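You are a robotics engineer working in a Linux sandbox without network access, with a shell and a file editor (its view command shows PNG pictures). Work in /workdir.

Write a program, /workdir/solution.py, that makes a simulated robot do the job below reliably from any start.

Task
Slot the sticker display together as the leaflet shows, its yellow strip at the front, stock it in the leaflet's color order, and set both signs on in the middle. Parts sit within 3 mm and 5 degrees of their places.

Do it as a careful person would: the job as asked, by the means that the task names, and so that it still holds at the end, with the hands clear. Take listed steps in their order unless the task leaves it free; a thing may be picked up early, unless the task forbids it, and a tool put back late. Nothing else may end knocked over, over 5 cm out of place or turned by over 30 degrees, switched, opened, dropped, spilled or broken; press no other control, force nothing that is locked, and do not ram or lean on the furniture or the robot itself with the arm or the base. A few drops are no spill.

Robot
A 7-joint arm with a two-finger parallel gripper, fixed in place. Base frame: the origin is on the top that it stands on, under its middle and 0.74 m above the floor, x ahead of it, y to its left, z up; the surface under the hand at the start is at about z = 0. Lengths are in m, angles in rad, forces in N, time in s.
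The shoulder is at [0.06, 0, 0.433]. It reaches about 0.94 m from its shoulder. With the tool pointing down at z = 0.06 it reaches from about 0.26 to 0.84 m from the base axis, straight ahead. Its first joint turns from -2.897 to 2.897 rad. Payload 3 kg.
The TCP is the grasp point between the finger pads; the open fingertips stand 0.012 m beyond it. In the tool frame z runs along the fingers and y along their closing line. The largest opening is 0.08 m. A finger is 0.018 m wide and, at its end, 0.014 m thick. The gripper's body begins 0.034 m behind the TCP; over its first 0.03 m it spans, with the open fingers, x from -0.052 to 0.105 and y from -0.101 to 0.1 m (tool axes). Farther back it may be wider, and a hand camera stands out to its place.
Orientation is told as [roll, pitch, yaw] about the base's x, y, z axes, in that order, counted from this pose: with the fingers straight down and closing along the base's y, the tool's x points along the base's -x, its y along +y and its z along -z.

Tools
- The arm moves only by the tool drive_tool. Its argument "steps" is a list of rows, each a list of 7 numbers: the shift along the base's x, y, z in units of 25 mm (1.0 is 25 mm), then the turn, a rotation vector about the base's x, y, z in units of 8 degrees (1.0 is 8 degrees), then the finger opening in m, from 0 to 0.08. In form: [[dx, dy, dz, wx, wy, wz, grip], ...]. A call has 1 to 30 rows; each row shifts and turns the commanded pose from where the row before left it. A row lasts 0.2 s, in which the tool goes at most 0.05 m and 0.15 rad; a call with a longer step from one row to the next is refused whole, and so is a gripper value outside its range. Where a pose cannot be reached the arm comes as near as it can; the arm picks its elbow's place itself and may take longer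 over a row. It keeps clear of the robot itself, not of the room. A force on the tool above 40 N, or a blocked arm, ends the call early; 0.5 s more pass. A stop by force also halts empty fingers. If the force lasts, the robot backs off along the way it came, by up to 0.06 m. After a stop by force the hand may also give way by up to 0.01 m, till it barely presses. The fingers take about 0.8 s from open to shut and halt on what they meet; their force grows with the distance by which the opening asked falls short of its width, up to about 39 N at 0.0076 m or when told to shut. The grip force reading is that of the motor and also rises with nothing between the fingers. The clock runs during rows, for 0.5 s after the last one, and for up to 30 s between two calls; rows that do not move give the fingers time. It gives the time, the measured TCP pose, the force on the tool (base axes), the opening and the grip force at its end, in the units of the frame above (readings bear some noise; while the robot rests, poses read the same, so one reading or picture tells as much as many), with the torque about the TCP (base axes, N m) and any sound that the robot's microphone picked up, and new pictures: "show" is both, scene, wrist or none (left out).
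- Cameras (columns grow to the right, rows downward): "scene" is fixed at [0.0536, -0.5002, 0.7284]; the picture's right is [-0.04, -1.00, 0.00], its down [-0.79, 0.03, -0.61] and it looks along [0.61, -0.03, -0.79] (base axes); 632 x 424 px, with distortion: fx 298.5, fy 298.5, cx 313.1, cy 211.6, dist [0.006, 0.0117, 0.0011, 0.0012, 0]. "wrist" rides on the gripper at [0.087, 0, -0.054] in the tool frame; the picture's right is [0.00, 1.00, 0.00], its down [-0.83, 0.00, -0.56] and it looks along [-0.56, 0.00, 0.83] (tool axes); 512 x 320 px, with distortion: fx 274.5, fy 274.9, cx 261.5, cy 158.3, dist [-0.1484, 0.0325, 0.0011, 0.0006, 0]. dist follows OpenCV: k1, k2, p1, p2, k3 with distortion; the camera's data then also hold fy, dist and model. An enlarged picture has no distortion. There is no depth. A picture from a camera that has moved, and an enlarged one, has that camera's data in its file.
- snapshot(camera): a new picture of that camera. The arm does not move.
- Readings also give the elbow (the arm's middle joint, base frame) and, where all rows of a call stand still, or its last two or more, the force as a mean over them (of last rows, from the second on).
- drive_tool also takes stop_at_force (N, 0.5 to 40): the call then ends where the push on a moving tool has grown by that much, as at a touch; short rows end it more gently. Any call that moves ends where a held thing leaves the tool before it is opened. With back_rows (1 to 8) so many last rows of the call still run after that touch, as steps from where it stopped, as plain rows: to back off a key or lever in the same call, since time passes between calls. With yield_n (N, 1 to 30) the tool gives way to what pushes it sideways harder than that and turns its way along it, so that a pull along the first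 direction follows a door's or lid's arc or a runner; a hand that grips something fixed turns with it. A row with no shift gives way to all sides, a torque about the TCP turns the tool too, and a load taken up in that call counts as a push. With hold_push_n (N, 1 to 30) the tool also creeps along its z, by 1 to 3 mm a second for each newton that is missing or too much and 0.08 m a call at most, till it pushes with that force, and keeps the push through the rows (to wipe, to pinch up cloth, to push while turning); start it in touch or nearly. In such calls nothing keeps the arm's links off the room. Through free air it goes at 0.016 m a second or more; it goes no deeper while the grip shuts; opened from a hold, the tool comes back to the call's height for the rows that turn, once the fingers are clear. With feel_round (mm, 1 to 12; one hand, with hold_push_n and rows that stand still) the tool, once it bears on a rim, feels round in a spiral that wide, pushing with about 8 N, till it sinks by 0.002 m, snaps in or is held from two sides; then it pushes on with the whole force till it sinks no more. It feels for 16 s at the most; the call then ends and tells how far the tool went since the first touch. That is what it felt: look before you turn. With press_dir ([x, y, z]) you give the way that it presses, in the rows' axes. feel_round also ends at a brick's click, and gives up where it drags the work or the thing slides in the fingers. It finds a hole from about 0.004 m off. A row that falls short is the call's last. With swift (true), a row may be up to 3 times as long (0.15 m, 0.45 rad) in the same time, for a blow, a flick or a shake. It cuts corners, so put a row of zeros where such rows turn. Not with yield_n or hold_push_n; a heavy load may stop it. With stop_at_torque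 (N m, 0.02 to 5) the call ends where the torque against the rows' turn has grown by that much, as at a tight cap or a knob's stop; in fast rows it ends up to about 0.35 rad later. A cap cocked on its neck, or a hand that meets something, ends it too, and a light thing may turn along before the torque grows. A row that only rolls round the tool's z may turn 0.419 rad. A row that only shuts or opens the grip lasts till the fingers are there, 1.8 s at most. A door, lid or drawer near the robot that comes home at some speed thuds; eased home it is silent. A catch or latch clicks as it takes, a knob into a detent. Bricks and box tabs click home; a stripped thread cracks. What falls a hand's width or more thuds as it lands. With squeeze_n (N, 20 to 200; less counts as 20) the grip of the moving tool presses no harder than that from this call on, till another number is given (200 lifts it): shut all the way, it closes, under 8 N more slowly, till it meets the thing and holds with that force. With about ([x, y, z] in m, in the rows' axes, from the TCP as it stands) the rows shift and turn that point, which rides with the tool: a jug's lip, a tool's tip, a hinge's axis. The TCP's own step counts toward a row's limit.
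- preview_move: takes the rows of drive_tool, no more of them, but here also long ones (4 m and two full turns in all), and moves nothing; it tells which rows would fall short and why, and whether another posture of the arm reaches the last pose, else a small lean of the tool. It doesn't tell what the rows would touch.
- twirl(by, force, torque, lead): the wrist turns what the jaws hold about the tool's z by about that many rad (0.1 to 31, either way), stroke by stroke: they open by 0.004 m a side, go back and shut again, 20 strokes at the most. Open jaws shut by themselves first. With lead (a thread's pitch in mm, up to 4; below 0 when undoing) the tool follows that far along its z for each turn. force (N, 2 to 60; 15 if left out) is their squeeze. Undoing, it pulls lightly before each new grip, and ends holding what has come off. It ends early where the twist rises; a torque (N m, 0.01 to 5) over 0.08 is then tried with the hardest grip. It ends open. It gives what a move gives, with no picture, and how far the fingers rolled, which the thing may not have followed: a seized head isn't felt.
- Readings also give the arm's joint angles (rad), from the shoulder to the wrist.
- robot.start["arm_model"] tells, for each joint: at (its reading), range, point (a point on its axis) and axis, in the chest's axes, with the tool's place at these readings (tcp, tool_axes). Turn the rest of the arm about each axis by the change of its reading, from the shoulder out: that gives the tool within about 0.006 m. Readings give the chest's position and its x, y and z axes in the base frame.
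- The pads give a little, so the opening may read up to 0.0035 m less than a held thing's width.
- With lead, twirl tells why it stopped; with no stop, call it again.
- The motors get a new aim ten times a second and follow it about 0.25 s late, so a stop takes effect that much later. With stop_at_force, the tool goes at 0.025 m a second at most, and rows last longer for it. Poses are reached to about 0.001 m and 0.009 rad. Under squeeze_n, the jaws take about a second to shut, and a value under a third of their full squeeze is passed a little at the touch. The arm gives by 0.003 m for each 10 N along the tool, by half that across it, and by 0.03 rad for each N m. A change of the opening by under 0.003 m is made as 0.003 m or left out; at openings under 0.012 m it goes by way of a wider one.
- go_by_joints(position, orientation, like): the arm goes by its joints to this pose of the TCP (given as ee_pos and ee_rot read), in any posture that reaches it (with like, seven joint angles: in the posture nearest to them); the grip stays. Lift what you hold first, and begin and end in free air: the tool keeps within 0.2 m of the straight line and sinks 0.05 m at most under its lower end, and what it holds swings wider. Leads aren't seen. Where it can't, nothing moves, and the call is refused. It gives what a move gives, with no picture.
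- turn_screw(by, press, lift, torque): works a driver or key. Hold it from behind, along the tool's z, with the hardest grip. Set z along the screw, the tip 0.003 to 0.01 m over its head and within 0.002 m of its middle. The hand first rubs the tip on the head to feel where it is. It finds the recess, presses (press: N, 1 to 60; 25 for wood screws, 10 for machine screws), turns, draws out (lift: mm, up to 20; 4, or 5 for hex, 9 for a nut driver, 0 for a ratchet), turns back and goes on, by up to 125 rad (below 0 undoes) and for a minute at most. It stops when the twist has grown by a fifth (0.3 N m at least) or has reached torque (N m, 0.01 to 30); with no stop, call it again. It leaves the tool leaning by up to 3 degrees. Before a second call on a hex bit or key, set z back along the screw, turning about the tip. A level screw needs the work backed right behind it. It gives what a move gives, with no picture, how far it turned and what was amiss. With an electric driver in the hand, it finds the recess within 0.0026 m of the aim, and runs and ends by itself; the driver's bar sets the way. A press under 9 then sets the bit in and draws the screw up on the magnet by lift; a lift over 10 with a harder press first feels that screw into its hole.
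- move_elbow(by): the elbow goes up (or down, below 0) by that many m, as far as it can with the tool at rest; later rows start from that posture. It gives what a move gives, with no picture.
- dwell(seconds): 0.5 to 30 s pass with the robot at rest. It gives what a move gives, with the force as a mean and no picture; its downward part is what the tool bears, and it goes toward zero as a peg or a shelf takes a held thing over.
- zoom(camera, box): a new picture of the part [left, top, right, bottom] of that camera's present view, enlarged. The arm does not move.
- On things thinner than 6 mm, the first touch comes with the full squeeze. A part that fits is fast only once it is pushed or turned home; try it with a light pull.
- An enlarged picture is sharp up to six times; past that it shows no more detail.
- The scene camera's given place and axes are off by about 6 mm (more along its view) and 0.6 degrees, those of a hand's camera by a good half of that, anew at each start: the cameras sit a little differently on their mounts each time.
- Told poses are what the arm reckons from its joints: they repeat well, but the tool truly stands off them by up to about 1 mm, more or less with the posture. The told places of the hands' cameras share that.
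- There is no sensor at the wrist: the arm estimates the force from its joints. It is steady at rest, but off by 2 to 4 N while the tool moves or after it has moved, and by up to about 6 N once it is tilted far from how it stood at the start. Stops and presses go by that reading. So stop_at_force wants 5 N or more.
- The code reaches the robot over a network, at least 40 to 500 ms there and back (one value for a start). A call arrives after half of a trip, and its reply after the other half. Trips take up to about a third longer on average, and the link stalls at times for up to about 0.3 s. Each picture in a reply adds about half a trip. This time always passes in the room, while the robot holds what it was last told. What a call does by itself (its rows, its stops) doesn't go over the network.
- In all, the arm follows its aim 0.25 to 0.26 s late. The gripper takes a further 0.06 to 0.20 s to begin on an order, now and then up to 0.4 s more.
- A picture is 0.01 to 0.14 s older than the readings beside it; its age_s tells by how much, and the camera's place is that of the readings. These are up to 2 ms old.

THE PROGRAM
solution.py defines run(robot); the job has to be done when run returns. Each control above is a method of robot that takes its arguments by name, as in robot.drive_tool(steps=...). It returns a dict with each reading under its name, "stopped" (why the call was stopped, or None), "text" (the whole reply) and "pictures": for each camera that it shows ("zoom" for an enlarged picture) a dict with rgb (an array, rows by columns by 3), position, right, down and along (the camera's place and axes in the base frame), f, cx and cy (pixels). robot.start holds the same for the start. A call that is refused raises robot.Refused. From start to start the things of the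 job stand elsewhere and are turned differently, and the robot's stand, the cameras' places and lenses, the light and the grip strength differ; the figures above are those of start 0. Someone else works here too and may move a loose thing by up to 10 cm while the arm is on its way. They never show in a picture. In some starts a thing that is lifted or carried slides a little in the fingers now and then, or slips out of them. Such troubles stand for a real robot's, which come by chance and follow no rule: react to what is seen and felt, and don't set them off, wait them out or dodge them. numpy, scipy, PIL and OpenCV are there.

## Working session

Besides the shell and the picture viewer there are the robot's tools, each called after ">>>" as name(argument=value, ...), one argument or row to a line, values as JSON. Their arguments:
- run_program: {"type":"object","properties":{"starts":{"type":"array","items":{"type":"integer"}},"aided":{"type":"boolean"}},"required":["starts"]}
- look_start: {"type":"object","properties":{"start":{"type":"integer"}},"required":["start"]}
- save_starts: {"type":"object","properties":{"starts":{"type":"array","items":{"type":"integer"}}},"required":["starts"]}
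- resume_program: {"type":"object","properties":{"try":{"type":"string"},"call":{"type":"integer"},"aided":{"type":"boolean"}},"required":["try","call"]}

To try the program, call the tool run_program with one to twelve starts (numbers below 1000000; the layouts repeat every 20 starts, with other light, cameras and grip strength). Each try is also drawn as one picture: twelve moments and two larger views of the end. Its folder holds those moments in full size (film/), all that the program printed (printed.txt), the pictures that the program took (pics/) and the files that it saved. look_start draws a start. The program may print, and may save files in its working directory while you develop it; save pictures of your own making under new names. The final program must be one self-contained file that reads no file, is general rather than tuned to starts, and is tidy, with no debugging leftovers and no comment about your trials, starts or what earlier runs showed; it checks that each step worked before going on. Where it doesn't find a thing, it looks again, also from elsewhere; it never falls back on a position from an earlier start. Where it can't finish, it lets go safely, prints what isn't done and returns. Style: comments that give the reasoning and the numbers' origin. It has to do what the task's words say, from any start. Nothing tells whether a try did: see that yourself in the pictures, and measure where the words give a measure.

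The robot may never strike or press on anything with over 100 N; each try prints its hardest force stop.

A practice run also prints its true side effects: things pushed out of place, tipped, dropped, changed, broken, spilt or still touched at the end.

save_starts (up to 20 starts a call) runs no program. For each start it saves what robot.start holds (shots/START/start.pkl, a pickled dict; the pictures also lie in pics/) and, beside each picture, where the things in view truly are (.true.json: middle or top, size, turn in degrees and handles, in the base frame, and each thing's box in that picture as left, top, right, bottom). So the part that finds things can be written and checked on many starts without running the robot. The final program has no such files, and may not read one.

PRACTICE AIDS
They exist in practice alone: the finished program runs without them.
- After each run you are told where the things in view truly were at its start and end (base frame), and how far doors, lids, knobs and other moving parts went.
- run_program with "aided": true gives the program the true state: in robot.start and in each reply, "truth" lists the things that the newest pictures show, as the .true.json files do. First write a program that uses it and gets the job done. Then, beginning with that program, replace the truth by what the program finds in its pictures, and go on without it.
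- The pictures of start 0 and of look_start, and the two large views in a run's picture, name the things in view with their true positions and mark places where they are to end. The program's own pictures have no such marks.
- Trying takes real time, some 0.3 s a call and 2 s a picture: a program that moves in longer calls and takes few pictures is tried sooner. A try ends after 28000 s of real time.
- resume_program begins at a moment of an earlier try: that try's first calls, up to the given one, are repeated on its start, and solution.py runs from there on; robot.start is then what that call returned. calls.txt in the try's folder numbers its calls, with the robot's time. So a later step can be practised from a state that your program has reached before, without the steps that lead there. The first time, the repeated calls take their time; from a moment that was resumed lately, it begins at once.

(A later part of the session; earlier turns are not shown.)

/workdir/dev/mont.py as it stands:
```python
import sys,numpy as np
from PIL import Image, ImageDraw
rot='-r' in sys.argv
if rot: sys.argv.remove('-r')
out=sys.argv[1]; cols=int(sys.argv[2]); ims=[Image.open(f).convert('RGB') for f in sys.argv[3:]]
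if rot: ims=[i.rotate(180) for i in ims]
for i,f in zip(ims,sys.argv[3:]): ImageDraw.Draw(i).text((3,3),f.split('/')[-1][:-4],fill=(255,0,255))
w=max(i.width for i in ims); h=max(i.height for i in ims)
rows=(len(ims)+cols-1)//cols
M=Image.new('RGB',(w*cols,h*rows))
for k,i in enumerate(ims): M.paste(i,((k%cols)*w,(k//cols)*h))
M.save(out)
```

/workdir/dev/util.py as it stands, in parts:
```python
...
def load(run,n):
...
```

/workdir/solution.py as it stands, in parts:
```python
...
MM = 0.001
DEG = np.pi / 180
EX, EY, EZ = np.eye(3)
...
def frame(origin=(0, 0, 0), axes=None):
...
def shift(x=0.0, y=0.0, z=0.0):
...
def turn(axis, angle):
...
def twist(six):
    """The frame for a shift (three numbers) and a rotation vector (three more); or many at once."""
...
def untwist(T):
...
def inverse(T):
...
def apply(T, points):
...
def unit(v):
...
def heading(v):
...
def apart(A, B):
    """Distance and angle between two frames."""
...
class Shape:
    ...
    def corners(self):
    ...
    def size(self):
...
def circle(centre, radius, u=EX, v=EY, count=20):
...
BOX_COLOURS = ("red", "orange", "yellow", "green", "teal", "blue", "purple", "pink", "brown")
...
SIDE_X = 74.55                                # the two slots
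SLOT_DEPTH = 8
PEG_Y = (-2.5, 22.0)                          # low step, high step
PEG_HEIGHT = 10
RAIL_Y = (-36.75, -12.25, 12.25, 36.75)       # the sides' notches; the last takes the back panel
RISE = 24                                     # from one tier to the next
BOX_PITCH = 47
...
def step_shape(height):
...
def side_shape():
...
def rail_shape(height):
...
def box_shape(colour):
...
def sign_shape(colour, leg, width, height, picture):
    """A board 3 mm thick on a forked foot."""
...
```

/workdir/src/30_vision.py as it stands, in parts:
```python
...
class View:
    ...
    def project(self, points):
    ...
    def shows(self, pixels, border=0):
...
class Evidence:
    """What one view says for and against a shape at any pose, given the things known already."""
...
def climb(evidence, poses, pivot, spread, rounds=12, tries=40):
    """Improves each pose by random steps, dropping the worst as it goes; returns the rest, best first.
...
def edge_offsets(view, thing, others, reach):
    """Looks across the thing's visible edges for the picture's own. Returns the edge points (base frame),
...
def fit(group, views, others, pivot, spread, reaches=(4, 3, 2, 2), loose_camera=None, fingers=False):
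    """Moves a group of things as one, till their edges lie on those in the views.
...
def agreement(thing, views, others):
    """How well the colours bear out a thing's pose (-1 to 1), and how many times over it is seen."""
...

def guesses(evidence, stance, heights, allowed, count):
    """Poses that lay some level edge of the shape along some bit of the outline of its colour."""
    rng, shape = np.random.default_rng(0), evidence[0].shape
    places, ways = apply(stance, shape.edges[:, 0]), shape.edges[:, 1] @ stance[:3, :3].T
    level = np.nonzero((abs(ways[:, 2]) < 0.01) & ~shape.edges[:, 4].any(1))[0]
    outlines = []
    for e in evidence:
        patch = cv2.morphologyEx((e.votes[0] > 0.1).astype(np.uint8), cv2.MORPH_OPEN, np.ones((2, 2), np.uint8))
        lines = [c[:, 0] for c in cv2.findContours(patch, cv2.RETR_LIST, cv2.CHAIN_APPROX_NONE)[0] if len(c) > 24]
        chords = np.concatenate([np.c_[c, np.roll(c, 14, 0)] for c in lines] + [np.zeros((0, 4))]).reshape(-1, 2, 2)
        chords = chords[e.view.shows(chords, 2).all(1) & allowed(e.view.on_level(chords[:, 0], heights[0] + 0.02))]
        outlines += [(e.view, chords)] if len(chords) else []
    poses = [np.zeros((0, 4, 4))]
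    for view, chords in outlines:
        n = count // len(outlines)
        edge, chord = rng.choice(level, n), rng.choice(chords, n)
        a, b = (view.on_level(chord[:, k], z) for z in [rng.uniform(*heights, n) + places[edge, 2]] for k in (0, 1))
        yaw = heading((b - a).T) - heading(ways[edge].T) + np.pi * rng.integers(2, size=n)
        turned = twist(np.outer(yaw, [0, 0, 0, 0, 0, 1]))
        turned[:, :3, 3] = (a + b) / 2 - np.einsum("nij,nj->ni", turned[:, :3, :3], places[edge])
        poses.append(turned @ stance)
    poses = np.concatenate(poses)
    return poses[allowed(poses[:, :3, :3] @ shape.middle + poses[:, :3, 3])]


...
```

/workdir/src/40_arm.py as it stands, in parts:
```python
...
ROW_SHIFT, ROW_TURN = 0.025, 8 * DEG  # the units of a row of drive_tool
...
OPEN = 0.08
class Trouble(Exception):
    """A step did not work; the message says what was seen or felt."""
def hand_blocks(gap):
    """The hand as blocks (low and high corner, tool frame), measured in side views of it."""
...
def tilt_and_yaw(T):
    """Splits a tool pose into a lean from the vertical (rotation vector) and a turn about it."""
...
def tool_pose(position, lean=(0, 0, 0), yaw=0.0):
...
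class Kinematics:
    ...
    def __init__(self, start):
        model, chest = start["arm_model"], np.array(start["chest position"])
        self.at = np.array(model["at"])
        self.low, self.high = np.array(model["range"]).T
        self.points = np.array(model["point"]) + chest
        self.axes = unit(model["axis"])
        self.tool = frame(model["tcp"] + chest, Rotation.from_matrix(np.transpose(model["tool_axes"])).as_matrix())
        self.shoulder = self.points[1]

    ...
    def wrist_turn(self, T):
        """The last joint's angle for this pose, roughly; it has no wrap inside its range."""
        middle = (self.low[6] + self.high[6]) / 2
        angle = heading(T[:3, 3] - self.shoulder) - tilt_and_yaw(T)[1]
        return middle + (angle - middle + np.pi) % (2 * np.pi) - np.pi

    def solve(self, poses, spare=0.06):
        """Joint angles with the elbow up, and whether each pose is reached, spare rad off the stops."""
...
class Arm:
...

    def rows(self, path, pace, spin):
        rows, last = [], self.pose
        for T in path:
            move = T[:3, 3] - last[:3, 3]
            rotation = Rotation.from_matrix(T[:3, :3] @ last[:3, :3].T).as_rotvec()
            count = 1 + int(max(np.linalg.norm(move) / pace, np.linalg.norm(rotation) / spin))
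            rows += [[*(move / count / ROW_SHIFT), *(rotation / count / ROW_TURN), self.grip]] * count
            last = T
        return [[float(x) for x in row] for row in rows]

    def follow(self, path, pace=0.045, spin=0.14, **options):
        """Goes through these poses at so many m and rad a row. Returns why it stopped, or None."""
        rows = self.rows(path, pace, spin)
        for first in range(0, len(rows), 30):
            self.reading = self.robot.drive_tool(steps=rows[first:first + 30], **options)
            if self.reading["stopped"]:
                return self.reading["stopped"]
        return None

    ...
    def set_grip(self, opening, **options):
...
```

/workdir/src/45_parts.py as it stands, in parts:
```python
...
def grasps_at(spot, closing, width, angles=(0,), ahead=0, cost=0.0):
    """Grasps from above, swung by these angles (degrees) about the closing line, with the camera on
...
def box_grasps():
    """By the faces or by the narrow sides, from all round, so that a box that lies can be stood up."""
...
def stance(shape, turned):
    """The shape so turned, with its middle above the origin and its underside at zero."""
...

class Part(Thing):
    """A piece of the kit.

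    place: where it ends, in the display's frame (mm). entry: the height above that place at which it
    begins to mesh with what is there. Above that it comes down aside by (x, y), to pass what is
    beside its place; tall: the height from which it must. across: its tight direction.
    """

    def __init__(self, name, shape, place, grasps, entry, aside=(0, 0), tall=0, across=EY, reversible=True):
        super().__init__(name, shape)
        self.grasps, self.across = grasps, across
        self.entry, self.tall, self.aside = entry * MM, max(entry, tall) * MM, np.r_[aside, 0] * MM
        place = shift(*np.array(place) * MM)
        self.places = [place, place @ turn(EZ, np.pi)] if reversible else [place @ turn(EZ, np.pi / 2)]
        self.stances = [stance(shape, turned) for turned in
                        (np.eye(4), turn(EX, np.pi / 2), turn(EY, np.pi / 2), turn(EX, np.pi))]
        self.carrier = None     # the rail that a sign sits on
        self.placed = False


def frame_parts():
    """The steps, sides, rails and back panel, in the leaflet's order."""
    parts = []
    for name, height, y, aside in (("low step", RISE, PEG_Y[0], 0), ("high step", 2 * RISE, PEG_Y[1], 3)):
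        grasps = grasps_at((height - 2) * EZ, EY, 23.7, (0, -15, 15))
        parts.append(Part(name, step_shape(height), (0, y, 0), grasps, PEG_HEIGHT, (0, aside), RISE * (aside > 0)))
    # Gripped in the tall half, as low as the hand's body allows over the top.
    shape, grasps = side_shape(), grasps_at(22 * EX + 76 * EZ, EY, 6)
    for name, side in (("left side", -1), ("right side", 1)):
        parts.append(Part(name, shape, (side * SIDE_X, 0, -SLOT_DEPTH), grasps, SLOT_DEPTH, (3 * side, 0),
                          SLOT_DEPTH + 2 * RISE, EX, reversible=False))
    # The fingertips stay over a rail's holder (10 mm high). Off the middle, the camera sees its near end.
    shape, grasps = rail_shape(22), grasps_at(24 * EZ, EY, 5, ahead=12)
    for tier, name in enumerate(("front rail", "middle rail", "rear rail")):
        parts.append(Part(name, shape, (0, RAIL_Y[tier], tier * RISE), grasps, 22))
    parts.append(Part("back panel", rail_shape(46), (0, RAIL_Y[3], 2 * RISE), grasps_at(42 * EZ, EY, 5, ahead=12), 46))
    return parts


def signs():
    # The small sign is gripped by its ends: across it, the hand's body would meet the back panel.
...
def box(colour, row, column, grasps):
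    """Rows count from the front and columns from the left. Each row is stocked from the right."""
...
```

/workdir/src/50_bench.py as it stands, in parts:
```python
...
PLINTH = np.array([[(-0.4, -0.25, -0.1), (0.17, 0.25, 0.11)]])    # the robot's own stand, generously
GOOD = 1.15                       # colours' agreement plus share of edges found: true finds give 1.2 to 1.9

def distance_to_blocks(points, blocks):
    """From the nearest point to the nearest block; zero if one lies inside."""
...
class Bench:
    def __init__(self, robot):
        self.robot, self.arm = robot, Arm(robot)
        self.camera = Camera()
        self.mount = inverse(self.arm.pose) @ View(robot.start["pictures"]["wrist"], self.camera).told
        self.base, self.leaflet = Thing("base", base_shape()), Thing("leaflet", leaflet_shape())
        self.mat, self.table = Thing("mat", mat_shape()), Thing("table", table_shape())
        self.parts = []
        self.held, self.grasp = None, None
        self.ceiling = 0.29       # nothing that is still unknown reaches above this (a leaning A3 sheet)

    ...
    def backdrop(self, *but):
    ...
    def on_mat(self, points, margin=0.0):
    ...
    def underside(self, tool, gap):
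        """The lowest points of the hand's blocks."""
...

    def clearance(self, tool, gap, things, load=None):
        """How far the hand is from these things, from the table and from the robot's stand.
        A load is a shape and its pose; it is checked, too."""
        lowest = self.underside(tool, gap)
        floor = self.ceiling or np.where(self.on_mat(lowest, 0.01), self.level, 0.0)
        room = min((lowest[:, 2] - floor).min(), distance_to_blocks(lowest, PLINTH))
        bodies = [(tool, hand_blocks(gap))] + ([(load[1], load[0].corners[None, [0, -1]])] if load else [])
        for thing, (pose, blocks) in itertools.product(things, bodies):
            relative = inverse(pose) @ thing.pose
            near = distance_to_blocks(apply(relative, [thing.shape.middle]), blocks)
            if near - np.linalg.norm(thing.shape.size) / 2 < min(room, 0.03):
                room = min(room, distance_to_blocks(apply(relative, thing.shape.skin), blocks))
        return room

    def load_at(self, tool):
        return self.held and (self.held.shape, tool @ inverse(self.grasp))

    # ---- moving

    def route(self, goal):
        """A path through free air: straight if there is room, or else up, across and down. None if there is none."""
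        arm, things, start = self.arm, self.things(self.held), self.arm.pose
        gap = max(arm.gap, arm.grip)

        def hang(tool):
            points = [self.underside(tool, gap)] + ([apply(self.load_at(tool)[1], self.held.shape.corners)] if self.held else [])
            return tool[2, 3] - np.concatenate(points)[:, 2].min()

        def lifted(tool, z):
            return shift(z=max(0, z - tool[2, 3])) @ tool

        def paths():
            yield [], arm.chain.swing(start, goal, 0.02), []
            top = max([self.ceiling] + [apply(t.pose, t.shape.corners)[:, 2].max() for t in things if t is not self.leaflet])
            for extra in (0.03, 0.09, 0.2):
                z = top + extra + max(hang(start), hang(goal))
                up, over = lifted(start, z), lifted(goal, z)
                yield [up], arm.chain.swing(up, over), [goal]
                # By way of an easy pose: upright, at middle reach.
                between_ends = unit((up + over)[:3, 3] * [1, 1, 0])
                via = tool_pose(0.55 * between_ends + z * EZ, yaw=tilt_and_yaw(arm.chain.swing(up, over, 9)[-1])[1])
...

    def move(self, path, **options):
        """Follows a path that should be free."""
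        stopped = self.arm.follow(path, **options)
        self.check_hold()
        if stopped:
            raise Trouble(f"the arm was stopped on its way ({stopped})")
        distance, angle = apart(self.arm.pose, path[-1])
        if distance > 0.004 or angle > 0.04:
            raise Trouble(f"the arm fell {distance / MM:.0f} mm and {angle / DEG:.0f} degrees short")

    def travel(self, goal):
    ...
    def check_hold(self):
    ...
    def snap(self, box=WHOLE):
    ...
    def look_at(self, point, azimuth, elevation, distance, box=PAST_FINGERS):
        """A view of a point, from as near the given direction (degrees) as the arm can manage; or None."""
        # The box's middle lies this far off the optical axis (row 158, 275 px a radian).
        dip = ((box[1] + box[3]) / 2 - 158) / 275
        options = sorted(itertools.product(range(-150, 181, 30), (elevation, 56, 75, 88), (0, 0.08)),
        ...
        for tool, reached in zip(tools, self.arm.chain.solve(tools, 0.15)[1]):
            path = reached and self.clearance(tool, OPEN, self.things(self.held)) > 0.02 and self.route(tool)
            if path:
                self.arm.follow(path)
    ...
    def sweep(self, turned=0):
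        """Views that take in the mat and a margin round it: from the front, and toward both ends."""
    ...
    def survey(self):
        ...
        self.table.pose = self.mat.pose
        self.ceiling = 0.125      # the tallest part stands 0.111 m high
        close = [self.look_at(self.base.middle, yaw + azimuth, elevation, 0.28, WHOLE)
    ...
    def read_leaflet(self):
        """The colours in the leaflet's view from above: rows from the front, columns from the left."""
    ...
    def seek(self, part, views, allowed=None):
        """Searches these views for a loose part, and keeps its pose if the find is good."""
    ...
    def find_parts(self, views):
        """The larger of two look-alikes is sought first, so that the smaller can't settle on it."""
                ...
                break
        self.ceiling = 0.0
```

View /workdir/v/a.png

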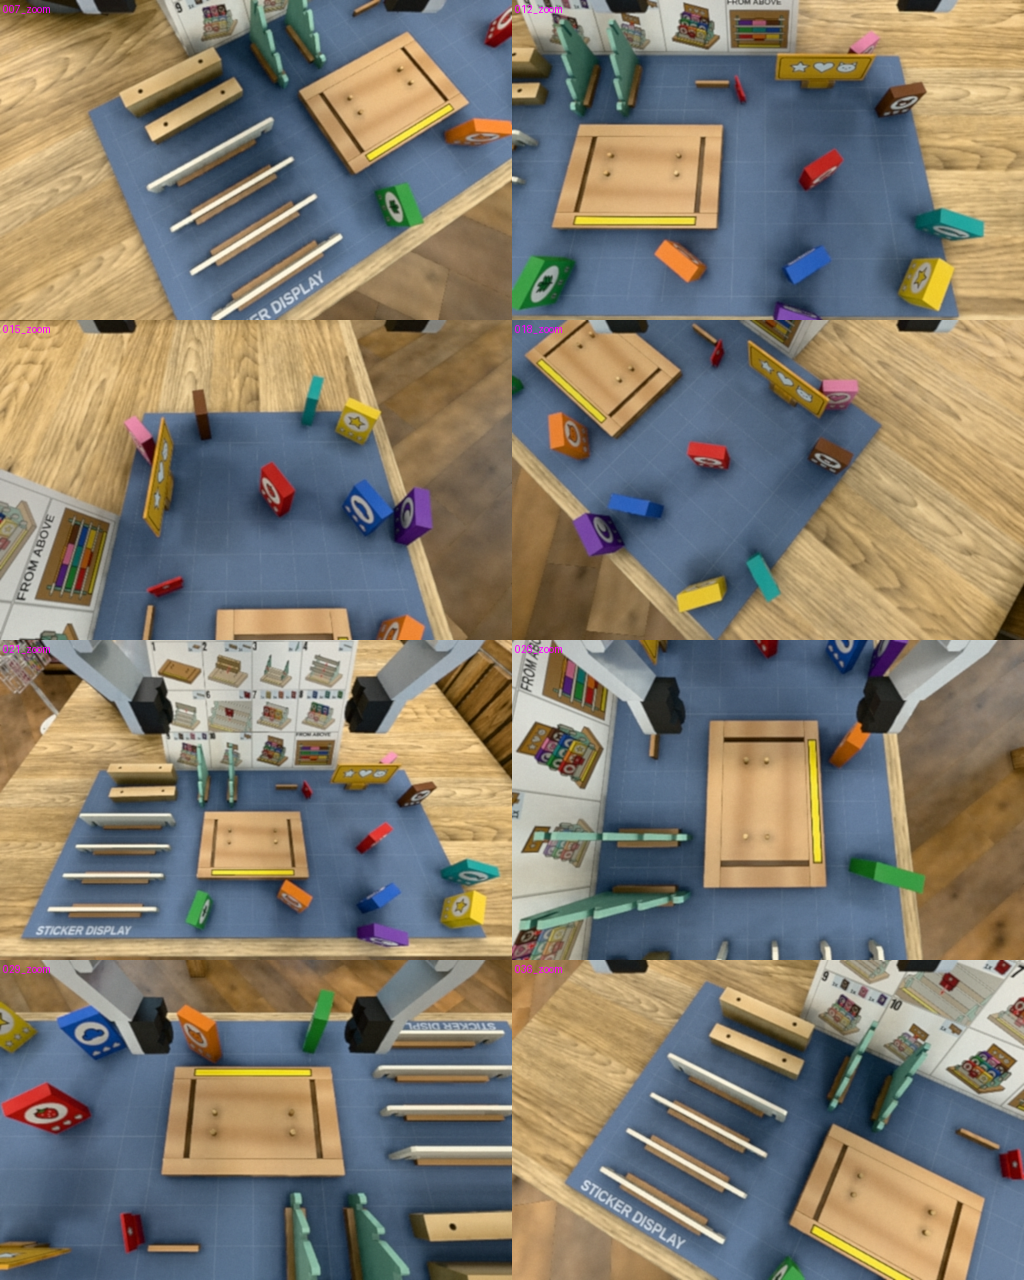

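```bash
cd /workdir; ls -t v | head -80 | tr '\n' ' '; for r in runs/00[2-8]*; do echo $r $(ls $r/pics/*.png | wc -l); done
```

```text
a.png c.png b.png wrist18.png wrist12.png wrist6.png wrist0.png scene18.png scene12.png scene6.png scene0.png runs/002_start1 2
runs/003_start2 14
runs/004_start2 38
runs/005_start11 14
runs/006_start2 13
runs/007_start2 2
runs/008_start0 2
```

```bash
cd /workdir; python dev/mont.py -r v/a.png 3 runs/003_start2/pics/*zoom.png; python -c "
from PIL import Image
im=Image.open('v/a.png'); print(im.size)"
```

```text
(1896, 1684)
```

View /workdir/v/a.png

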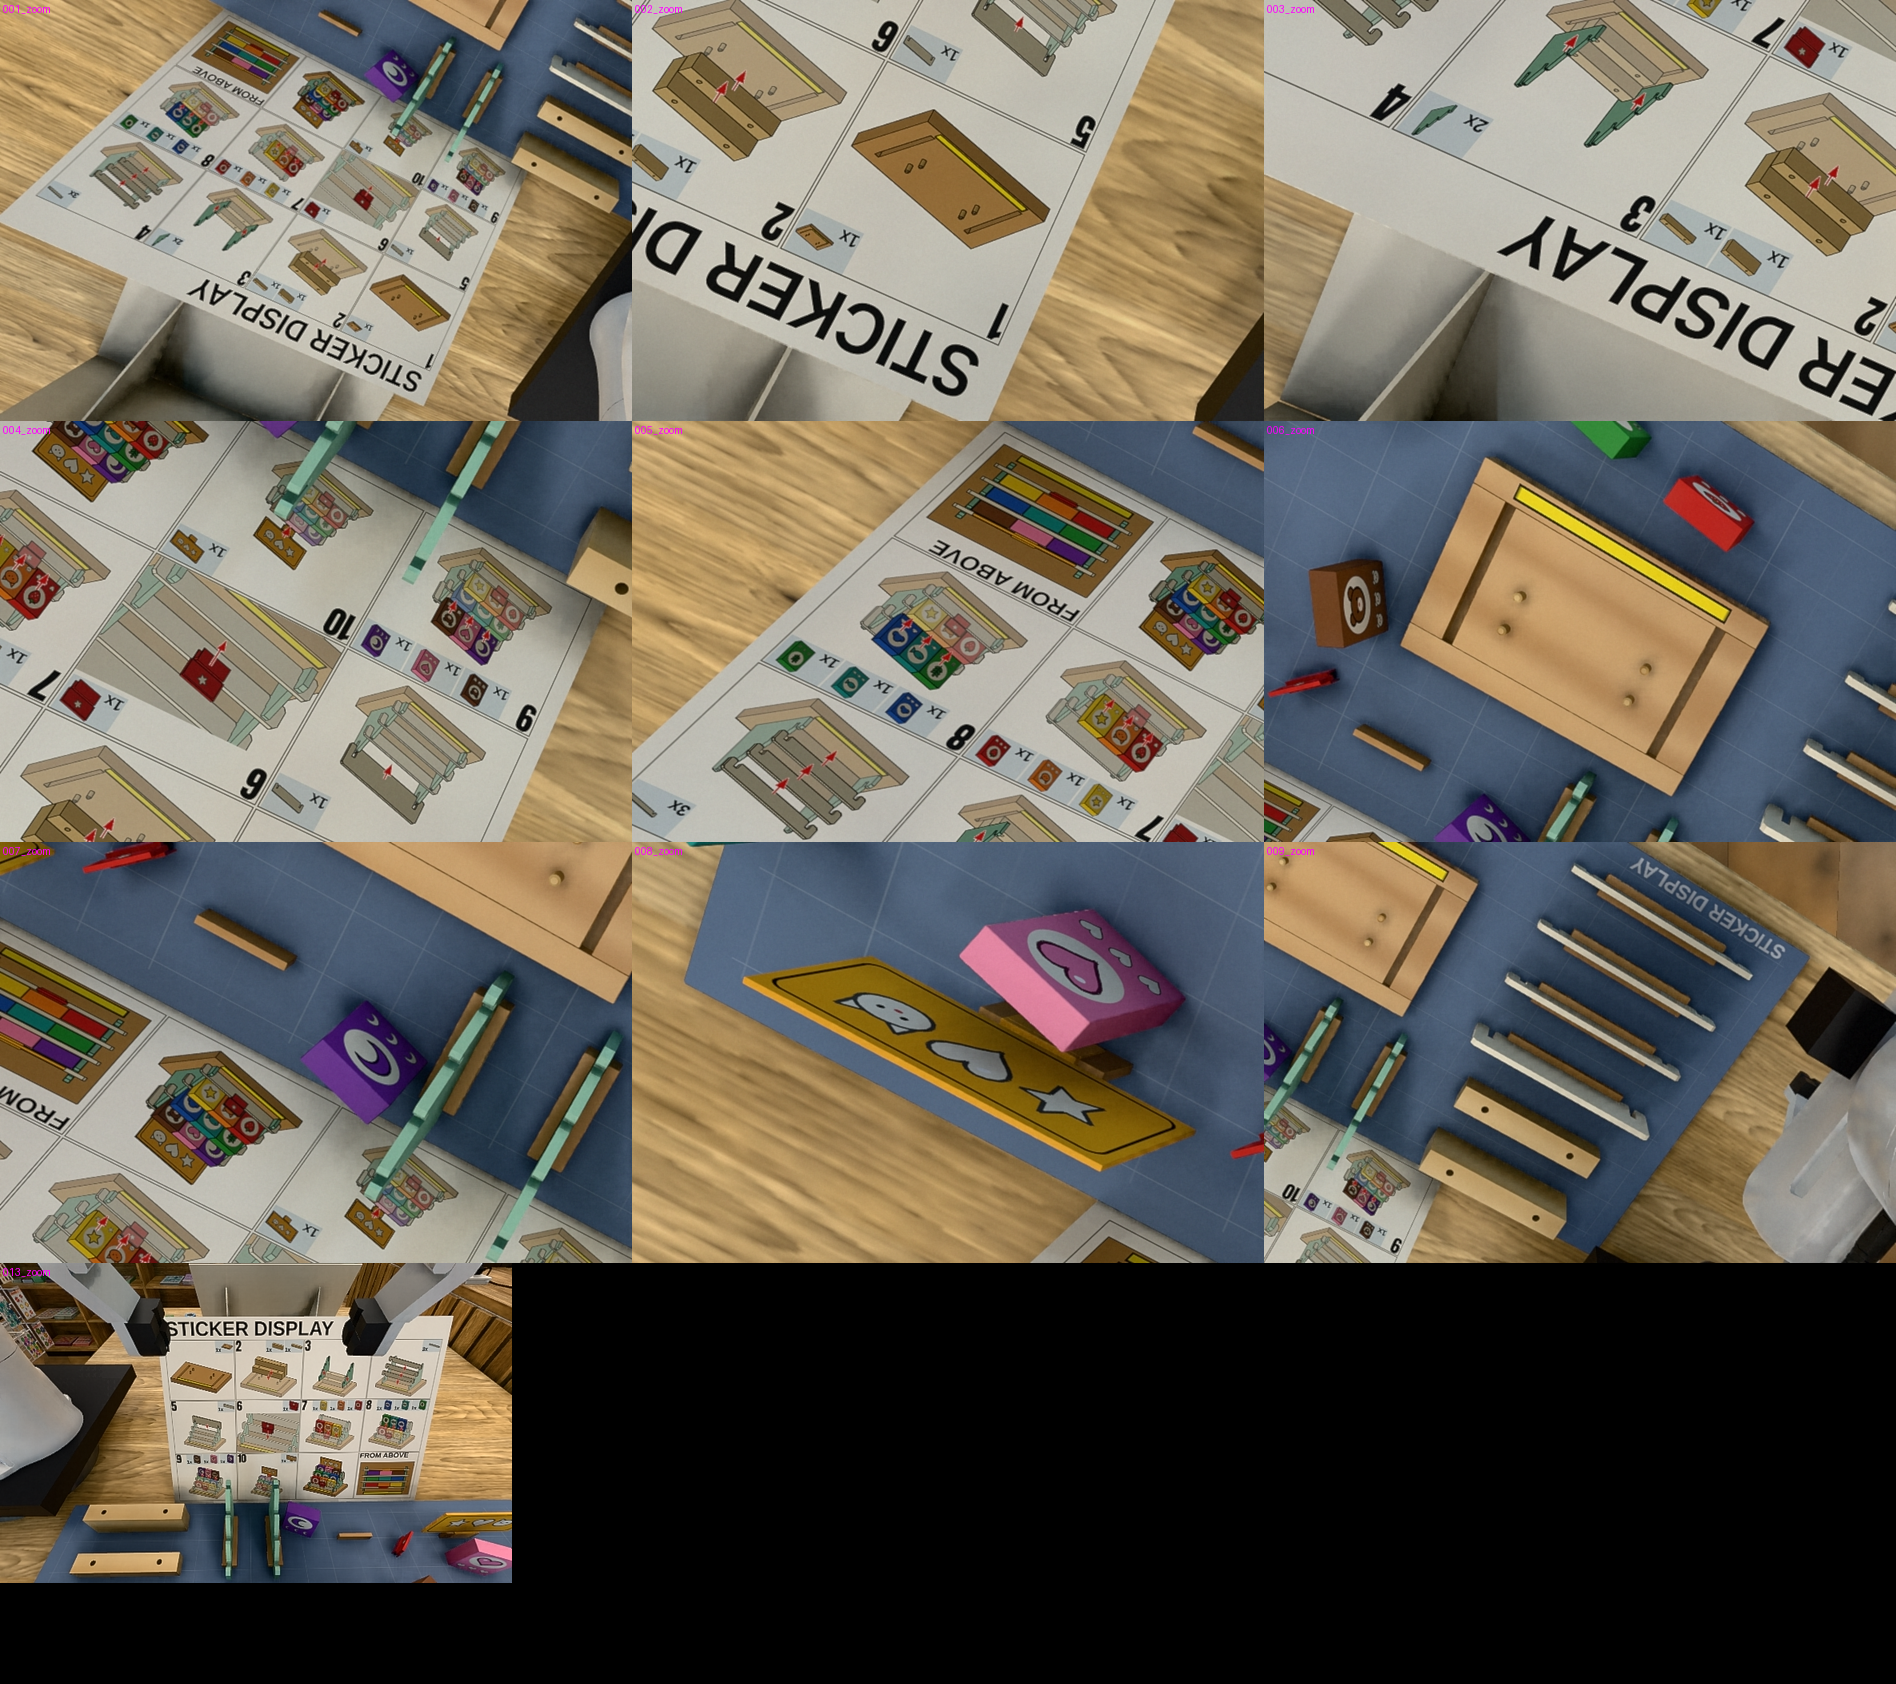

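```bash
cd /workdir; python - <<'E'
import re
p='src/30_vision.py'; s=open(p).read()
s=s.replace('''def guesses(evidence''','''def refine(thing, views, others, pivot, spread):
    """Brings a pose that is about right up to date, and returns its merit (agreement plus share of edges).
    The pivot is in the thing's frame. If the edges near by don't convince, colour leads the way first."""
    before, finds = thing.pose, []
    for wide in (False, True):
        if wide:
            evidence = [Evidence(view, thing.shape, others) for view in views]
            thing.pose = climb(evidence, before[None], pivot, 2.5 * np.array(spread), 16)[0]
        share, _ = fit([thing], views, others, thing.pose @ pivot, spread, (6, 4, 3, 2))
        finds.append((agreement(thing, views, others)[0] + share - 0.05 * wide, thing.pose))
        if finds[0][0] > 1.65:
            break
    merit, thing.pose = max(finds, key=lambda find: find[0])
    return merit


def guesses(evidence''')
open(p,'w').write(s)

p='src/45_parts.py'; s=open(p).read()
i=s.index('class Part(Thing)')
s=s[:i]+'''class Part(Thing):
    """A piece of the kit.

    place: where it ends, in the display's frame (mm). way: the points (mm from that place) through which
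    it comes down, keeping off what is beside it for as long as it can. across: its tightest direction.
    """

    def __init__(self, name, shape, grasps, place=None, way=(), across=EY, turns=(0, 180)):
        super().__init__(name, shape)
        self.grasps, self.across, self.turns = grasps, across, turns
        self.place, self.way = place, way
        self.stances = [stance(shape, turned) for turned in
                        (np.eye(4), turn(EX, np.pi / 2), turn(EY, np.pi / 2), turn(EX, np.pi))]
        self.carrier = None     # the rail that a sign sits on
        self.placed = False
        self.last_seen = None   # where it was when it was lost from sight


def along_top(height, width, offsets, ahead=0):
    return [grasp for x in offsets for grasp in grasps_at(x * EX + height * EZ, EY, width, ahead=ahead, cost=abs(x) / 50)]


def frame_parts():
    """The steps, sides, rails and back panel, in the leaflet's order."""
    parts = []
    for tier, name in enumerate(("low step", "high step")):
        height, way = RISE * (tier + 1), [(0, 3 * tier, RISE + 4), (0, 3 * tier, PEG_HEIGHT + 4), (0, 0, PEG_HEIGHT + 3)]
        parts.append(Part(name, step_shape(height), along_top(height - 2, 23.7, (0, -20, 20)), (0, PEG_Y[tier], 0), way))
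    # Gripped in the tall half, as low as the hand's body allows over the top.
    shape, grasps = side_shape(), grasps_at(22 * EX + 76 * EZ, EY, 6)
    for name, side in (("left side", -1), ("right side", 1)):
        way = [(3 * side, 0, SLOT_DEPTH + 2 * RISE + 4), (3 * side, 0, SLOT_DEPTH + 4), (0, 0, SLOT_DEPTH + 3)]
        parts.append(Part(name, shape, grasps, (side * SIDE_X, 0, -SLOT_DEPTH), way, EX, turns=(90,)))
    # The fingertips stay over a rail's holder (10 mm high). Off the middle, the camera sees its near end.
    shape, grasps = rail_shape(22), along_top(24, 5, (0, -25, 25), ahead=12)
    for tier, name in enumerate(("front rail", "middle rail", "rear rail")):
        parts.append(Part(name, shape, grasps, (0, RAIL_Y[tier], tier * RISE), [(0, 0, 26)]))
    parts.append(Part("back panel", rail_shape(46), along_top(42, 5, (0, -25, 25), ahead=12), (0, RAIL_Y[3], 2 * RISE), [(0, 0, 50)]))
    return parts


def signs():
    # The small sign is gripped by its ends: across it, the hand's body would meet the back panel.
    grasps = grasps_at(31 * EZ, EX, 36) + grasps_at(35 * EZ, EX, 36, cost=0.3) + grasps_at(35 * EZ, EY, 3, cost=0.3)
    small = Part("small sign", sign_shape("red", 10, 36, 31, (22.5, 10, 10)), grasps, (0, RAIL_Y[0], 22 - 10), [(0, 0, 13)])
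    header = Part("header sign", sign_shape("amber", 16, 130, 81, (53, 94, 30)), along_top(76, 3, (0, -20, 20)),
                  (0, RAIL_Y[3], 94 - 16), [(0, 2, 38), (0, 2, 20), (0, 0, 19)])
    return small, header


def boxes():
    grasps = box_grasps()
    return {colour: Part(colour + " box", box_shape(colour), grasps) for colour in BOX_COLOURS}


def assign(box, row, column):
    """Gives a box its place. Rows count from the front and columns from the left; a row is stocked from the right."""
    # A sign's foot reaches 1.6 mm into the middle of the front pocket and of the back one, so those rows
    # stand off it. The outer boxes leave the middle one a little more room.
    box.place = ((column - 1) * (BOX_PITCH + 0.4), (RAIL_Y[row] + RAIL_Y[row + 1]) / 2 + 0.6 * (1 - row), row * RISE)
    # It passes its neighbour's top at 64 mm, the side and the rail behind it at 46, the rail before it at 22.
    x, y = -2.5 * (column > 0), -1.5 + 0.6 * (row == 2)
    box.way = [(-2.5, y, 68), (-2.5, y, 52), (x, y, 49), (x, y, 30), (x, 0, 28), (x, 0, 4), (0, 0, 3)]
    return box


'''
open(p,'w').write(s)

p='src/50_bench.py'; s=open(p).read()
i=s.index('    def clearance('); j=s.index('    def move(')
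s=s[:i]+'''    def clearance(self, tool, gap, things, load=None):
        """How far the hand is from these things, from the table and from the robot's stand.
        A load is a shape and its pose; it is checked, too."""
        lowest = self.underside(tool, gap)
        floor = 0.0 if self.mat.pose is None else self.level * self.on_mat(lowest, 0.01)
        room = min((lowest[:, 2] - floor).min(), distance_to_blocks(lowest, PLINTH))
        bodies = [(tool, hand_blocks(gap))] + ([(load[1], load[0].corners[None, [0, -1]])] if load else [])
        for thing, (pose, blocks) in itertools.product(things, bodies):
            relative = inverse(pose) @ thing.pose
            near = distance_to_blocks(apply(relative, [thing.shape.middle]), blocks)
            if near - np.linalg.norm(thing.shape.size) / 2 < min(room, 0.03):
                room = min(room, distance_to_blocks(apply(relative, thing.shape.skin), blocks))
        return room

    def load_at(self, tool):
        return self.held and (self.held.shape, tool @ inverse(self.grasp))

    def aloft(self, tool, extra=0.0):
        """This pose, raised if need be till the hand and its load are above the ceiling."""
        points = [self.underside(tool, OPEN)] + ([apply(self.load_at(tool)[1], self.held.shape.corners)] if self.held else [])
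        return shift(z=max(0, self.ceiling + extra - np.concatenate(points)[:, 2].min())) @ tool

    # ---- moving

    def route(self, goal):
        """A path through free air: up, across and down, as low as there is room for. None if there is none."""
        arm, things = self.arm, self.things(self.held)
        gap = max(arm.gap, arm.grip)
        for extra, detour in itertools.product((0, 0.04, 0.09, 0.2), (False, True)):
            up, over = self.aloft(arm.pose, extra), self.aloft(goal, extra)
            across = arm.chain.swing(up, over, 0.02)
            if detour:      # by way of an easy pose: upright, at middle reach
                middle = across[len(across) // 2]
                via = tool_pose(0.55 * unit(middle[:3, 3] * [1, 1, 0]) + middle[2, 3] * EZ, yaw=tilt_and_yaw(middle)[1])
                across = arm.chain.swing(up, via, 0.02) + arm.chain.swing(via, over, 0.02)
            across = [self.aloft(T) for T in across]
            if (all(self.clearance(T, gap, things, self.load_at(T)) > 0.015 for T in across)
                    and arm.chain.solve([up] + across + [goal])[1].all()):
                return [up] + across + [goal]
        return None

'''+s[j:]
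s=s.replace('''        self.ceiling = 0.29       # nothing that is still unknown reaches above this (a leaning A3 sheet)''','''        self.ceiling = 0.305      # the hand travels above all that may stand unseen: at first, a leaning A3 sheet''')
s=s.replace("self.ceiling = 0.125      # the tallest part stands 0.111 m high","self.ceiling = 0.135      # the tallest part stands 0.111 m high")
s=s.replace("""                break
        self.ceiling = 0.0
""","""                break
""")
s=s.replace("""            path = reached and self.clearance(tool, OPEN, self.things(self.held)) > 0.02 and self.route(tool)
""","""            path = reached and np.allclose(tool, self.aloft(tool)) and self.route(tool)
""")
s=s.replace("true finds give 1.2 to 1.9","2 at best, about 1 for a wrong pose")
open(p,'w').write(s)

p='src/40_arm.py'; s=open(p).read()
i=s.index('    def rows('); j=s.index('    def follow(')
s=s[:i]+'''    def rows(self, path, pace, spin):
        """Even rows along a path of poses. A corner gets a row's end; a gentle bend needn't."""
        rows, last = [], self.pose
        for T, following in itertools.zip_longest(path, path[1:]):
            move = T[:3, 3] - last[:3, 3]
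            rotation = Rotation.from_matrix(T[:3, :3] @ last[:3, :3].T).as_rotvec()
            need = max(np.linalg.norm(move) / pace, np.linalg.norm(rotation) / spin)
            if following is not None and (need < 0.02 or need < 0.5 and unit(move) @ unit(following[:3, 3] - T[:3, 3]) > 0.95):
                continue
            count = 1 + int(need)
            rows += [[*(move / count / ROW_SHIFT), *(rotation / count / ROW_TURN), self.grip]] * count
            last = T
        return [[float(x) for x in row] for row in rows]

'''+s[j:]
open(p,'w').write(s)
E
cat > src/60_job.py <<'E'
# ----------------------------------------------------------------------------
# The job
# ----------------------------------------------------------------------------

SQUEEZE = 20        # N, the least that the gripper offers: the boxes are thin card
TOUCH = 6           # N; the force reading wanders by up to 4 while the arm moves
MOST_LEAN = 50 * DEG

Plan = collections.namedtuple("Plan", "grasp opening goal final")


def release_gap(grasp):
    """Wide enough to clear the part. Under 12 mm the fingers would swing wider on their way."""
    return max(grasp.width + 0.006, 0.014)


class Job(Bench):

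    # ---- keeping track

    def track(self, part, view):
        """Refits a resting part. Returns whether it is there, or None if too little of it shows to tell."""
        others, before = self.backdrop(part), part.pose
        if not view.shows(view.project(apply(part.pose, part.shape.corners))).any():
            return None
        if agreement(part, [view], others)[1] < 0.4:
            return None
        pivot = inverse(part.pose) @ frame(part.middle, turn(EZ, heading(part.pose[:3, 0]))[:3, :3])
        if refine(part, [view], others, pivot, [0.003, 0.003, 0.001, 0.01, 0.01, 0.05]) > GOOD:
            return True
        part.pose = before
        return False

    def notice(self, view):
        """Checks the loose parts against a view."""
        for part in self.parts:
            if part.pose is not None and not part.placed and part is not self.held:
                if self.track(part, view) is False:
                    part.last_seen, part.pose = part.middle, None
        for part in self.parts:
            if part.pose is None and part.last_seen is not None:
                self.seek(part, [view], lambda points: np.linalg.norm(points - part.last_seen, axis=-1) < 0.2)

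    def find(self, part):
        views = []
        for azimuth in (0, 120, 240) if part.last_seen is not None else ():
            views += filter(None, [self.look_at(part.last_seen, heading(part.last_seen) / DEG + azimuth, 75, 0.38)])
            if self.seek(part, views):
                return
        for turned in (0, 60, -60):
            if self.seek(part, self.sweep(turned)):
                return
        raise Trouble("it was not found")

    def sight_display(self, view):
        """Refits the base together with what is on it, as the arm's reckoning differs from pose to pose."""
        group = [self.base] + [part for part in self.parts if part.placed]
        share, _ = fit(group, [view], self.backdrop(*group), self.base.pose, [0.0015, 0.0015, 0.0007, 0.001, 0.001, 0.005], (5, 3, 2, 2))
        return share

    def sight_held(self, view):
        """Finds how the part sits in the fingers: it can slide and swivel between the pads, but little else."""
        part = self.held
        merit = refine(part, [view], self.backdrop(part), self.grasp, [0.002, 0.0004, 0.002, 0.008, 0.03, 0.008])
        self.grasp = inverse(part.pose) @ self.arm.pose
        return merit

    def goals(self, part):
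        """The poses in which the part is in its place."""
        place = self.base.pose @ shift(*np.array(part.place) * MM)
        if part.carrier:    # a rail has some play in its notches
            place = place @ shift(y=apply(inverse(place), apply(part.carrier.pose, part.carrier.shape.size[2] * EZ))[1])
        return [place @ turn(EZ, angle * DEG) for angle in part.turns]

    # ---- choosing a grasp

    def prices(self, part, pose, grasps, opening, things):
        """For each grasp that the hand can take with the part at this pose: (grasp, price, room to spare)."""
        grasps = [grasp for grasp in grasps if -(pose @ grasp.tool)[2, 2] > np.cos(MOST_LEAN)]
        if not grasps:
            return []
        tools = [pose @ grasp.tool for grasp in grasps]
        joints, reached = self.arm.chain.solve(tools + [shift(z=0.1) @ tool for tool in tools])
        offers = []
        for grasp, tool, angles, ok in zip(grasps, tools, joints, reached.reshape(2, -1).all(0)):
            room = 1.0
            for z in (0, 0.015, 0.03, 0.05, 0.08, 0.12) if ok else ():
                room = min(room, self.clearance(shift(z=z) @ tool, opening(grasp), things))
                if room < 0.0015:
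                    break
            if ok and room >= 0.0015:
                lean = np.arccos(min(1, -tool[2, 2]))
                price = grasp.cost + lean + max(0, 1 - room / 0.008) + 0.02 * (angles[6] - self.arm.chain.middle[6]) ** 2
                offers.append((grasp, price, room))
        return offers

    def best_plan(self, part, goals, final, things):
        """The cheapest grasp that serves both where the part is and at one of the goals; or None."""
        def approach_gap(grasp):
            return max(grasp.width + 0.008, 0.014)

        picks = self.prices(part, part.pose, part.grasps, approach_gap, things)
        plans = []
        for goal in goals:
            puts = {id(grasp): price for grasp, price, _ in self.prices(part, goal, [p[0] for p in picks], release_gap, things)}
            for grasp, price, room in picks:
                if id(grasp) in puts:
                    # Room to spare goes into a wider opening.
                    opening = min(OPEN, approach_gap(grasp) + np.clip(room - 0.003, 0, 0.012))
                    swing = apart(self.arm.pose, part.pose @ grasp.tool)[1]
                    plans.append((price + puts[id(grasp)] + 0.06 * swing, Plan(grasp, opening, goal, final)))
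        return min(plans, key=lambda plan: plan[0], default=(0, None))[1]

    def plan(self, part):
        plan = self.best_plan(part, self.goals(part), True, self.things(part))
        if plan is None:
            raise Trouble("there is no way to grip it")
        return plan

    # ---- taking and putting

    def take(self, part):
        """Looks at the part from above its grasp till that grasp stands, then grips it and lifts it free."""
        arm, looked = self.arm, False
        for _ in range(6):
            if part.pose is None:
                self.find(part)
                looked = False
            plan = self.plan(part)
            tool = part.pose @ plan.grasp.tool
            distance, angle = apart(arm.pose, self.aloft(tool))
            arm.grip = plan.opening
            if looked and distance < 0.03 and angle < 0.3:
                break
            self.travel(self.aloft(tool))
            self.notice(self.snap())
            looked = True
        else:
            raise Trouble("it does not keep still")
        self.move([self.aloft(tool), shift(z=0.025) @ tool], pace=0.03)
        self.move([tool], pace=0.005, stop_at_force=2 * TOUCH)
        arm.set_grip(0.0, squeeze_n=SQUEEZE)
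        if not plan.grasp.width - 0.0045 < arm.gap < plan.grasp.width + 0.002:
            raise Trouble(f"the fingers closed to {arm.gap / MM:.0f} mm")
        # The pads centre the part and square it; the rest of the hand's error stays in the grasp.
        self.grasp = plan.grasp.tool @ twist(untwist(inverse(tool) @ arm.pose) * [1, 0, 1, 0, 1, 0])
        self.held, self.held_gap = part, arm.gap
        self.move([shift(z=0.025) @ arm.pose], pace=0.008)
        return plan

    def lower(self, goal, way):
        """Brings the held part down through the way's points till it touches. Returns how far it is above the goal."""
        tool = goal @ self.grasp
        self.arm.follow([shift(*point) @ tool for point in way] + [shift(z=-0.003) @ tool], pace=0.004, stop_at_force=TOUCH)
        self.check_hold()
        return self.arm.pose[2, 3] - tool[2, 3]

    def insert(self, part, plan):
        axes = self.base.pose[:3, :3]
        way, across = np.array(part.way) * MM @ axes.T, axes @ part.across
        goal = plan.goal
        for _ in range(4):
            over = shift(*way[0] + 0.008 * EZ) @ goal @ self.grasp
            if self.arm.pose[2, 3] < over[2, 3] and np.linalg.norm((self.arm.pose - over)[:2, 3]) < 0.02:
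                self.move([shift(z=over[2, 3] - self.arm.pose[2, 3]) @ self.arm.pose], pace=0.01)
            else:
                self.travel(over)
            view = self.snap()
            if self.sight_held(view) < 0.6:
                raise Trouble("it is not seen in the fingers")
            self.sight_display(view)
            goal = min(self.goals(part), key=lambda pose: apart(pose, goal)[1])
            height = self.lower(goal, way)
            for offset in (0.6, -0.6, 1.2, -1.2, 0):
                if height < 0.002:
                    return
                here = self.arm.pose[:3, 3] - (goal @ self.grasp)[:3, 3]
                aside = offset * MM * across
                height = self.lower(shift(*aside) @ goal, [here - aside + 0.003 * EZ, (height + 0.003) * EZ])
            if height < 0.002:
                return
        raise Trouble("it does not go in")

    def let_go(self, grasp):
        part = self.held
        self.held = None
        self.arm.set_grip(release_gap(grasp))
        self.move([shift(z=0.06) @ self.arm.pose], pace=0.012)
        return part

    def fit_in(self, part):
        plan = self.take(part)
        self.insert(part, plan)
        self.let_go(plan.grasp)
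        part.placed = True
        view = self.snap()
        self.sight_display(view)
        self.track(part, view)
        self.misplacement(part)

    def misplacement(self, part):
        return min((apart(goal @ frame(part.shape.middle), part.pose @ frame(part.shape.middle)) for goal in self.goals(part)), key=lambda e: e[1])

    def work(self):
        views = self.survey()
        stock, (small, header), structure = boxes(), signs(), frame_parts()
        small.carrier, header.carrier = structure[4], structure[7]
        self.parts = structure + [small, header] + list(stock.values())
        self.find_parts(views)
        order = self.read_leaflet()
        rows = [assign(stock[order[row, column]], row, column) for row in range(3) for column in (2, 1, 0)]
        for part in structure + [small] + rows + [header]:
            self.fit_in(part)


def run(robot):
    try:
        Job(robot).work()
    except Trouble as trouble:
        print(trouble)
E
python - <<'E'
p='/workdir/src/40_arm.py'; s=open(p).read()
s=s.replace("""        self.low, self.high = np.array(model["range"]).T
""","""        self.low, self.high = np.array(model["range"]).T
        self.middle = (self.low + self.high) / 2
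""")
s=s.replace("""        middle = (self.low[6] + self.high[6]) / 2
        angle = heading(T[:3, 3] - self.shoulder) - tilt_and_yaw(T)[1]
        return middle + (angle - middle + np.pi) % (2 * np.pi) - np.pi""","""        angle = heading(T[:3, 3] - self.shoulder) - tilt_and_yaw(T)[1]
        return self.middle[6] + (angle - self.middle[6] + np.pi) % (2 * np.pi) - np.pi""")
open(p,'w').write(s)
E
cat > dev/hooks.py <<'E'

# ---- dev hooks (not part of the final program)
import time as _time, pickle as _pickle, traceback as _tb
_LOG = open("log.txt", "w")
_S = dict(n=0, truth={}, job=None, t0=_time.time(), k=0, sim=0)
def log(*a):
    print(f"[{_S['n']:3d} {_S['sim']:4.0f}s]", *a, file=_LOG, flush=True)
def _f(v, k=1000, d=1):
    return "(" + " ".join(f"{x*k:.{d}f}" for x in np.ravel(v)) + ")"
def _six(T):
    s = untwist(T); return _f(s[:3]) + _f(s[3:], 1 / DEG)
class _Robot:
    def __init__(self, r): self.r = r; self.start = r.start; self.Refused = r.Refused
    def __getattr__(self, name):
        fn = getattr(self.r, name)
        def call(**kw):
            out = fn(**kw); _S['n'] += 1; _S['sim'] = out.get('time_s', _S['sim'])
            if out.get('truth'): _S['truth'] = out['truth']
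            if name == 'drive_tool':
                if out['stopped'] and 'stop_at_force' not in kw or out['stopped'] and 'force' not in str(out['stopped']) and 'touch' not in str(out['stopped']): log('STOPPED', out['stopped'], '|', out['text'][:300].replace('\n', ' '))
                for line in out['text'].split('\n'):
                    if 'sound' in line.lower() or 'heard' in line.lower(): log('SOUND', line)
            return out
        return call
def _draw(view, things):
    im = np.clip(view.rgb, 0, 255).astype(np.uint8); im = cv2.resize(im, None, fx=2, fy=2, interpolation=cv2.INTER_CUBIC)
    for t in things:
        P, sl, off = edge_offsets(view, t, [o for o in things if o is not t], 2)
        for q, o in zip((view.project(P) + .5) * 2 - .5, off): cv2.circle(im, tuple(int(x) for x in np.round(q)), 0, (0, 255, 0) if abs(o) < 0.8 else (255, 0, 255), -1)
    return np.ascontiguousarray(im[::-1, ::-1, ::-1])
def _wrap(cls, name, after=None, before=None):
    fn = getattr(cls, name)
    def w(self, *a, **k):
        ctx = before(self, *a, **k) if before else None
        try: out = fn(self, *a, **k)
        except Trouble as e:
            if not getattr(e, 'logged', 0): log('TROUBLE in', name, ':', e); e.logged = 1
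            raise
        if after: after(self, ctx, out, *a, **k)
        return out
    setattr(cls, name, w)
def _snap(self, ctx, view, *a, **k):
    view.n = _S['n']
    _pickle.dump(dict(rgb=view.rgb.astype(np.uint8), told=view.told, f=view.f, centre=view.centre, hand=view.hand.pose, gap=self.arm.gap, error=self.camera.error, gain=self.camera.gain,
                      things={t.name: t.pose for t in self.backdrop() + [self.mat]}, placed=[p.name for p in self.parts if p.placed], held=self.held and self.held.name, grasp=self.grasp, truth=_S['truth']), open(f"view{view.n:03d}.pkl", "wb"))
_wrap(Bench, 'snap', _snap)
def _track(self, before, out, part, view):
    if out is False or (out and (part.placed or apart(before, part.pose)[0] > 0.003 or apart(before, part.pose)[1] > 0.05)):
        log('  track', part.name, out, 'merit %.2f' % _S.get('merit', 0), _six(inverse(before) @ part.pose))
_wrap(Job, 'track', _track, lambda self, part, view: part.pose)
_refine = refine
def refine(*a):
    _S['merit'] = _refine(*a); return _S['merit']
_wrap(Bench, 'seek', lambda self, c, out, part, *a, **k: (self.ceiling < 0.2 and _S.get('started')) and log('  seek', part.name, out, out and _f(part.middle)))
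def _sd(self, before, out, view):
    log('  display share %.2f' % out, _six(inverse(before) @ self.base.pose))
_wrap(Job, 'sight_display', _sd, lambda self, view: self.base.pose)
def _sh(self, before, out, view):
    log('  held merit %.2f' % out, _six(inverse(before) @ self.grasp), 'gap %.1f' % (self.arm.gap * 1000))
_wrap(Job, 'sight_held', _sh, lambda self, view: self.grasp)
def _lower(self, c, out, goal, way):
    T = inverse(self.base.pose)
    log('  lower h=%.1f' % (out * 1000), 'off', _f(T[:3, :3] @ (self.held.pose[:3, 3] - goal[:3, 3])), _f(untwist(inverse(goal) @ self.held.pose)[3:], 1 / DEG), 'F', _f(T[:3, :3] @ self.arm.force, 1), 'stop' if self.arm.reading['stopped'] else 'free')
_wrap(Job, 'lower', _lower)
def _take(self, c, plan, part):
    log('  took', 'spot', _f(plan.grasp.tool[:3, 3], d=0), 'w %.0f open %.0f gap %.1f lean %.0f' % (plan.grasp.width * 1000, plan.opening * 1000, self.arm.gap * 1000, np.linalg.norm(tilt_and_yaw(self.arm.pose)[0]) / DEG), 'final' if plan.final else 'PARK', 'r %.2f' % np.linalg.norm(self.arm.pose[:2, 3]))
def _pre(self, part):
    _S['started'] = 1; log(part.name.upper(), 'real %.0f' % (_time.time() - _S['t0']))
_wrap(Job, 'take', _take, _pre)
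_wrap(Job, 'misplacement', lambda self, c, out, part: log('  misplaced %s %.1f mm %.1f deg' % (part.name, out[0] * 1000, out[1] / DEG), _f(apply(inverse(self.base.pose), part.pose[:3, 3]) - np.array(part.place) * MM)))
for _n in ('insert', 'travel', 'move', 'find', 'plan'): _wrap(Job, _n)
_run = run
def run(robot):
    try: _run(_Robot(robot))
    except Exception: log(_tb.format_exc()); raise
    log('END real %.0f' % (_time.time() - _S['t0']))
E
cat > build.sh <<'E'
#!/bin/bash
cd /workdir
if [ "$1" = final ]; then cat src/*.py > solution.py; else cat src/*.py dev/hooks.py > solution.py; fi
python -m py_compile solution.py && python -m pyflakes solution.py 2>/dev/null; wc -l solution.py
E
chmod +x build.sh; ./build.sh
```

```text
1509 solution.py
```

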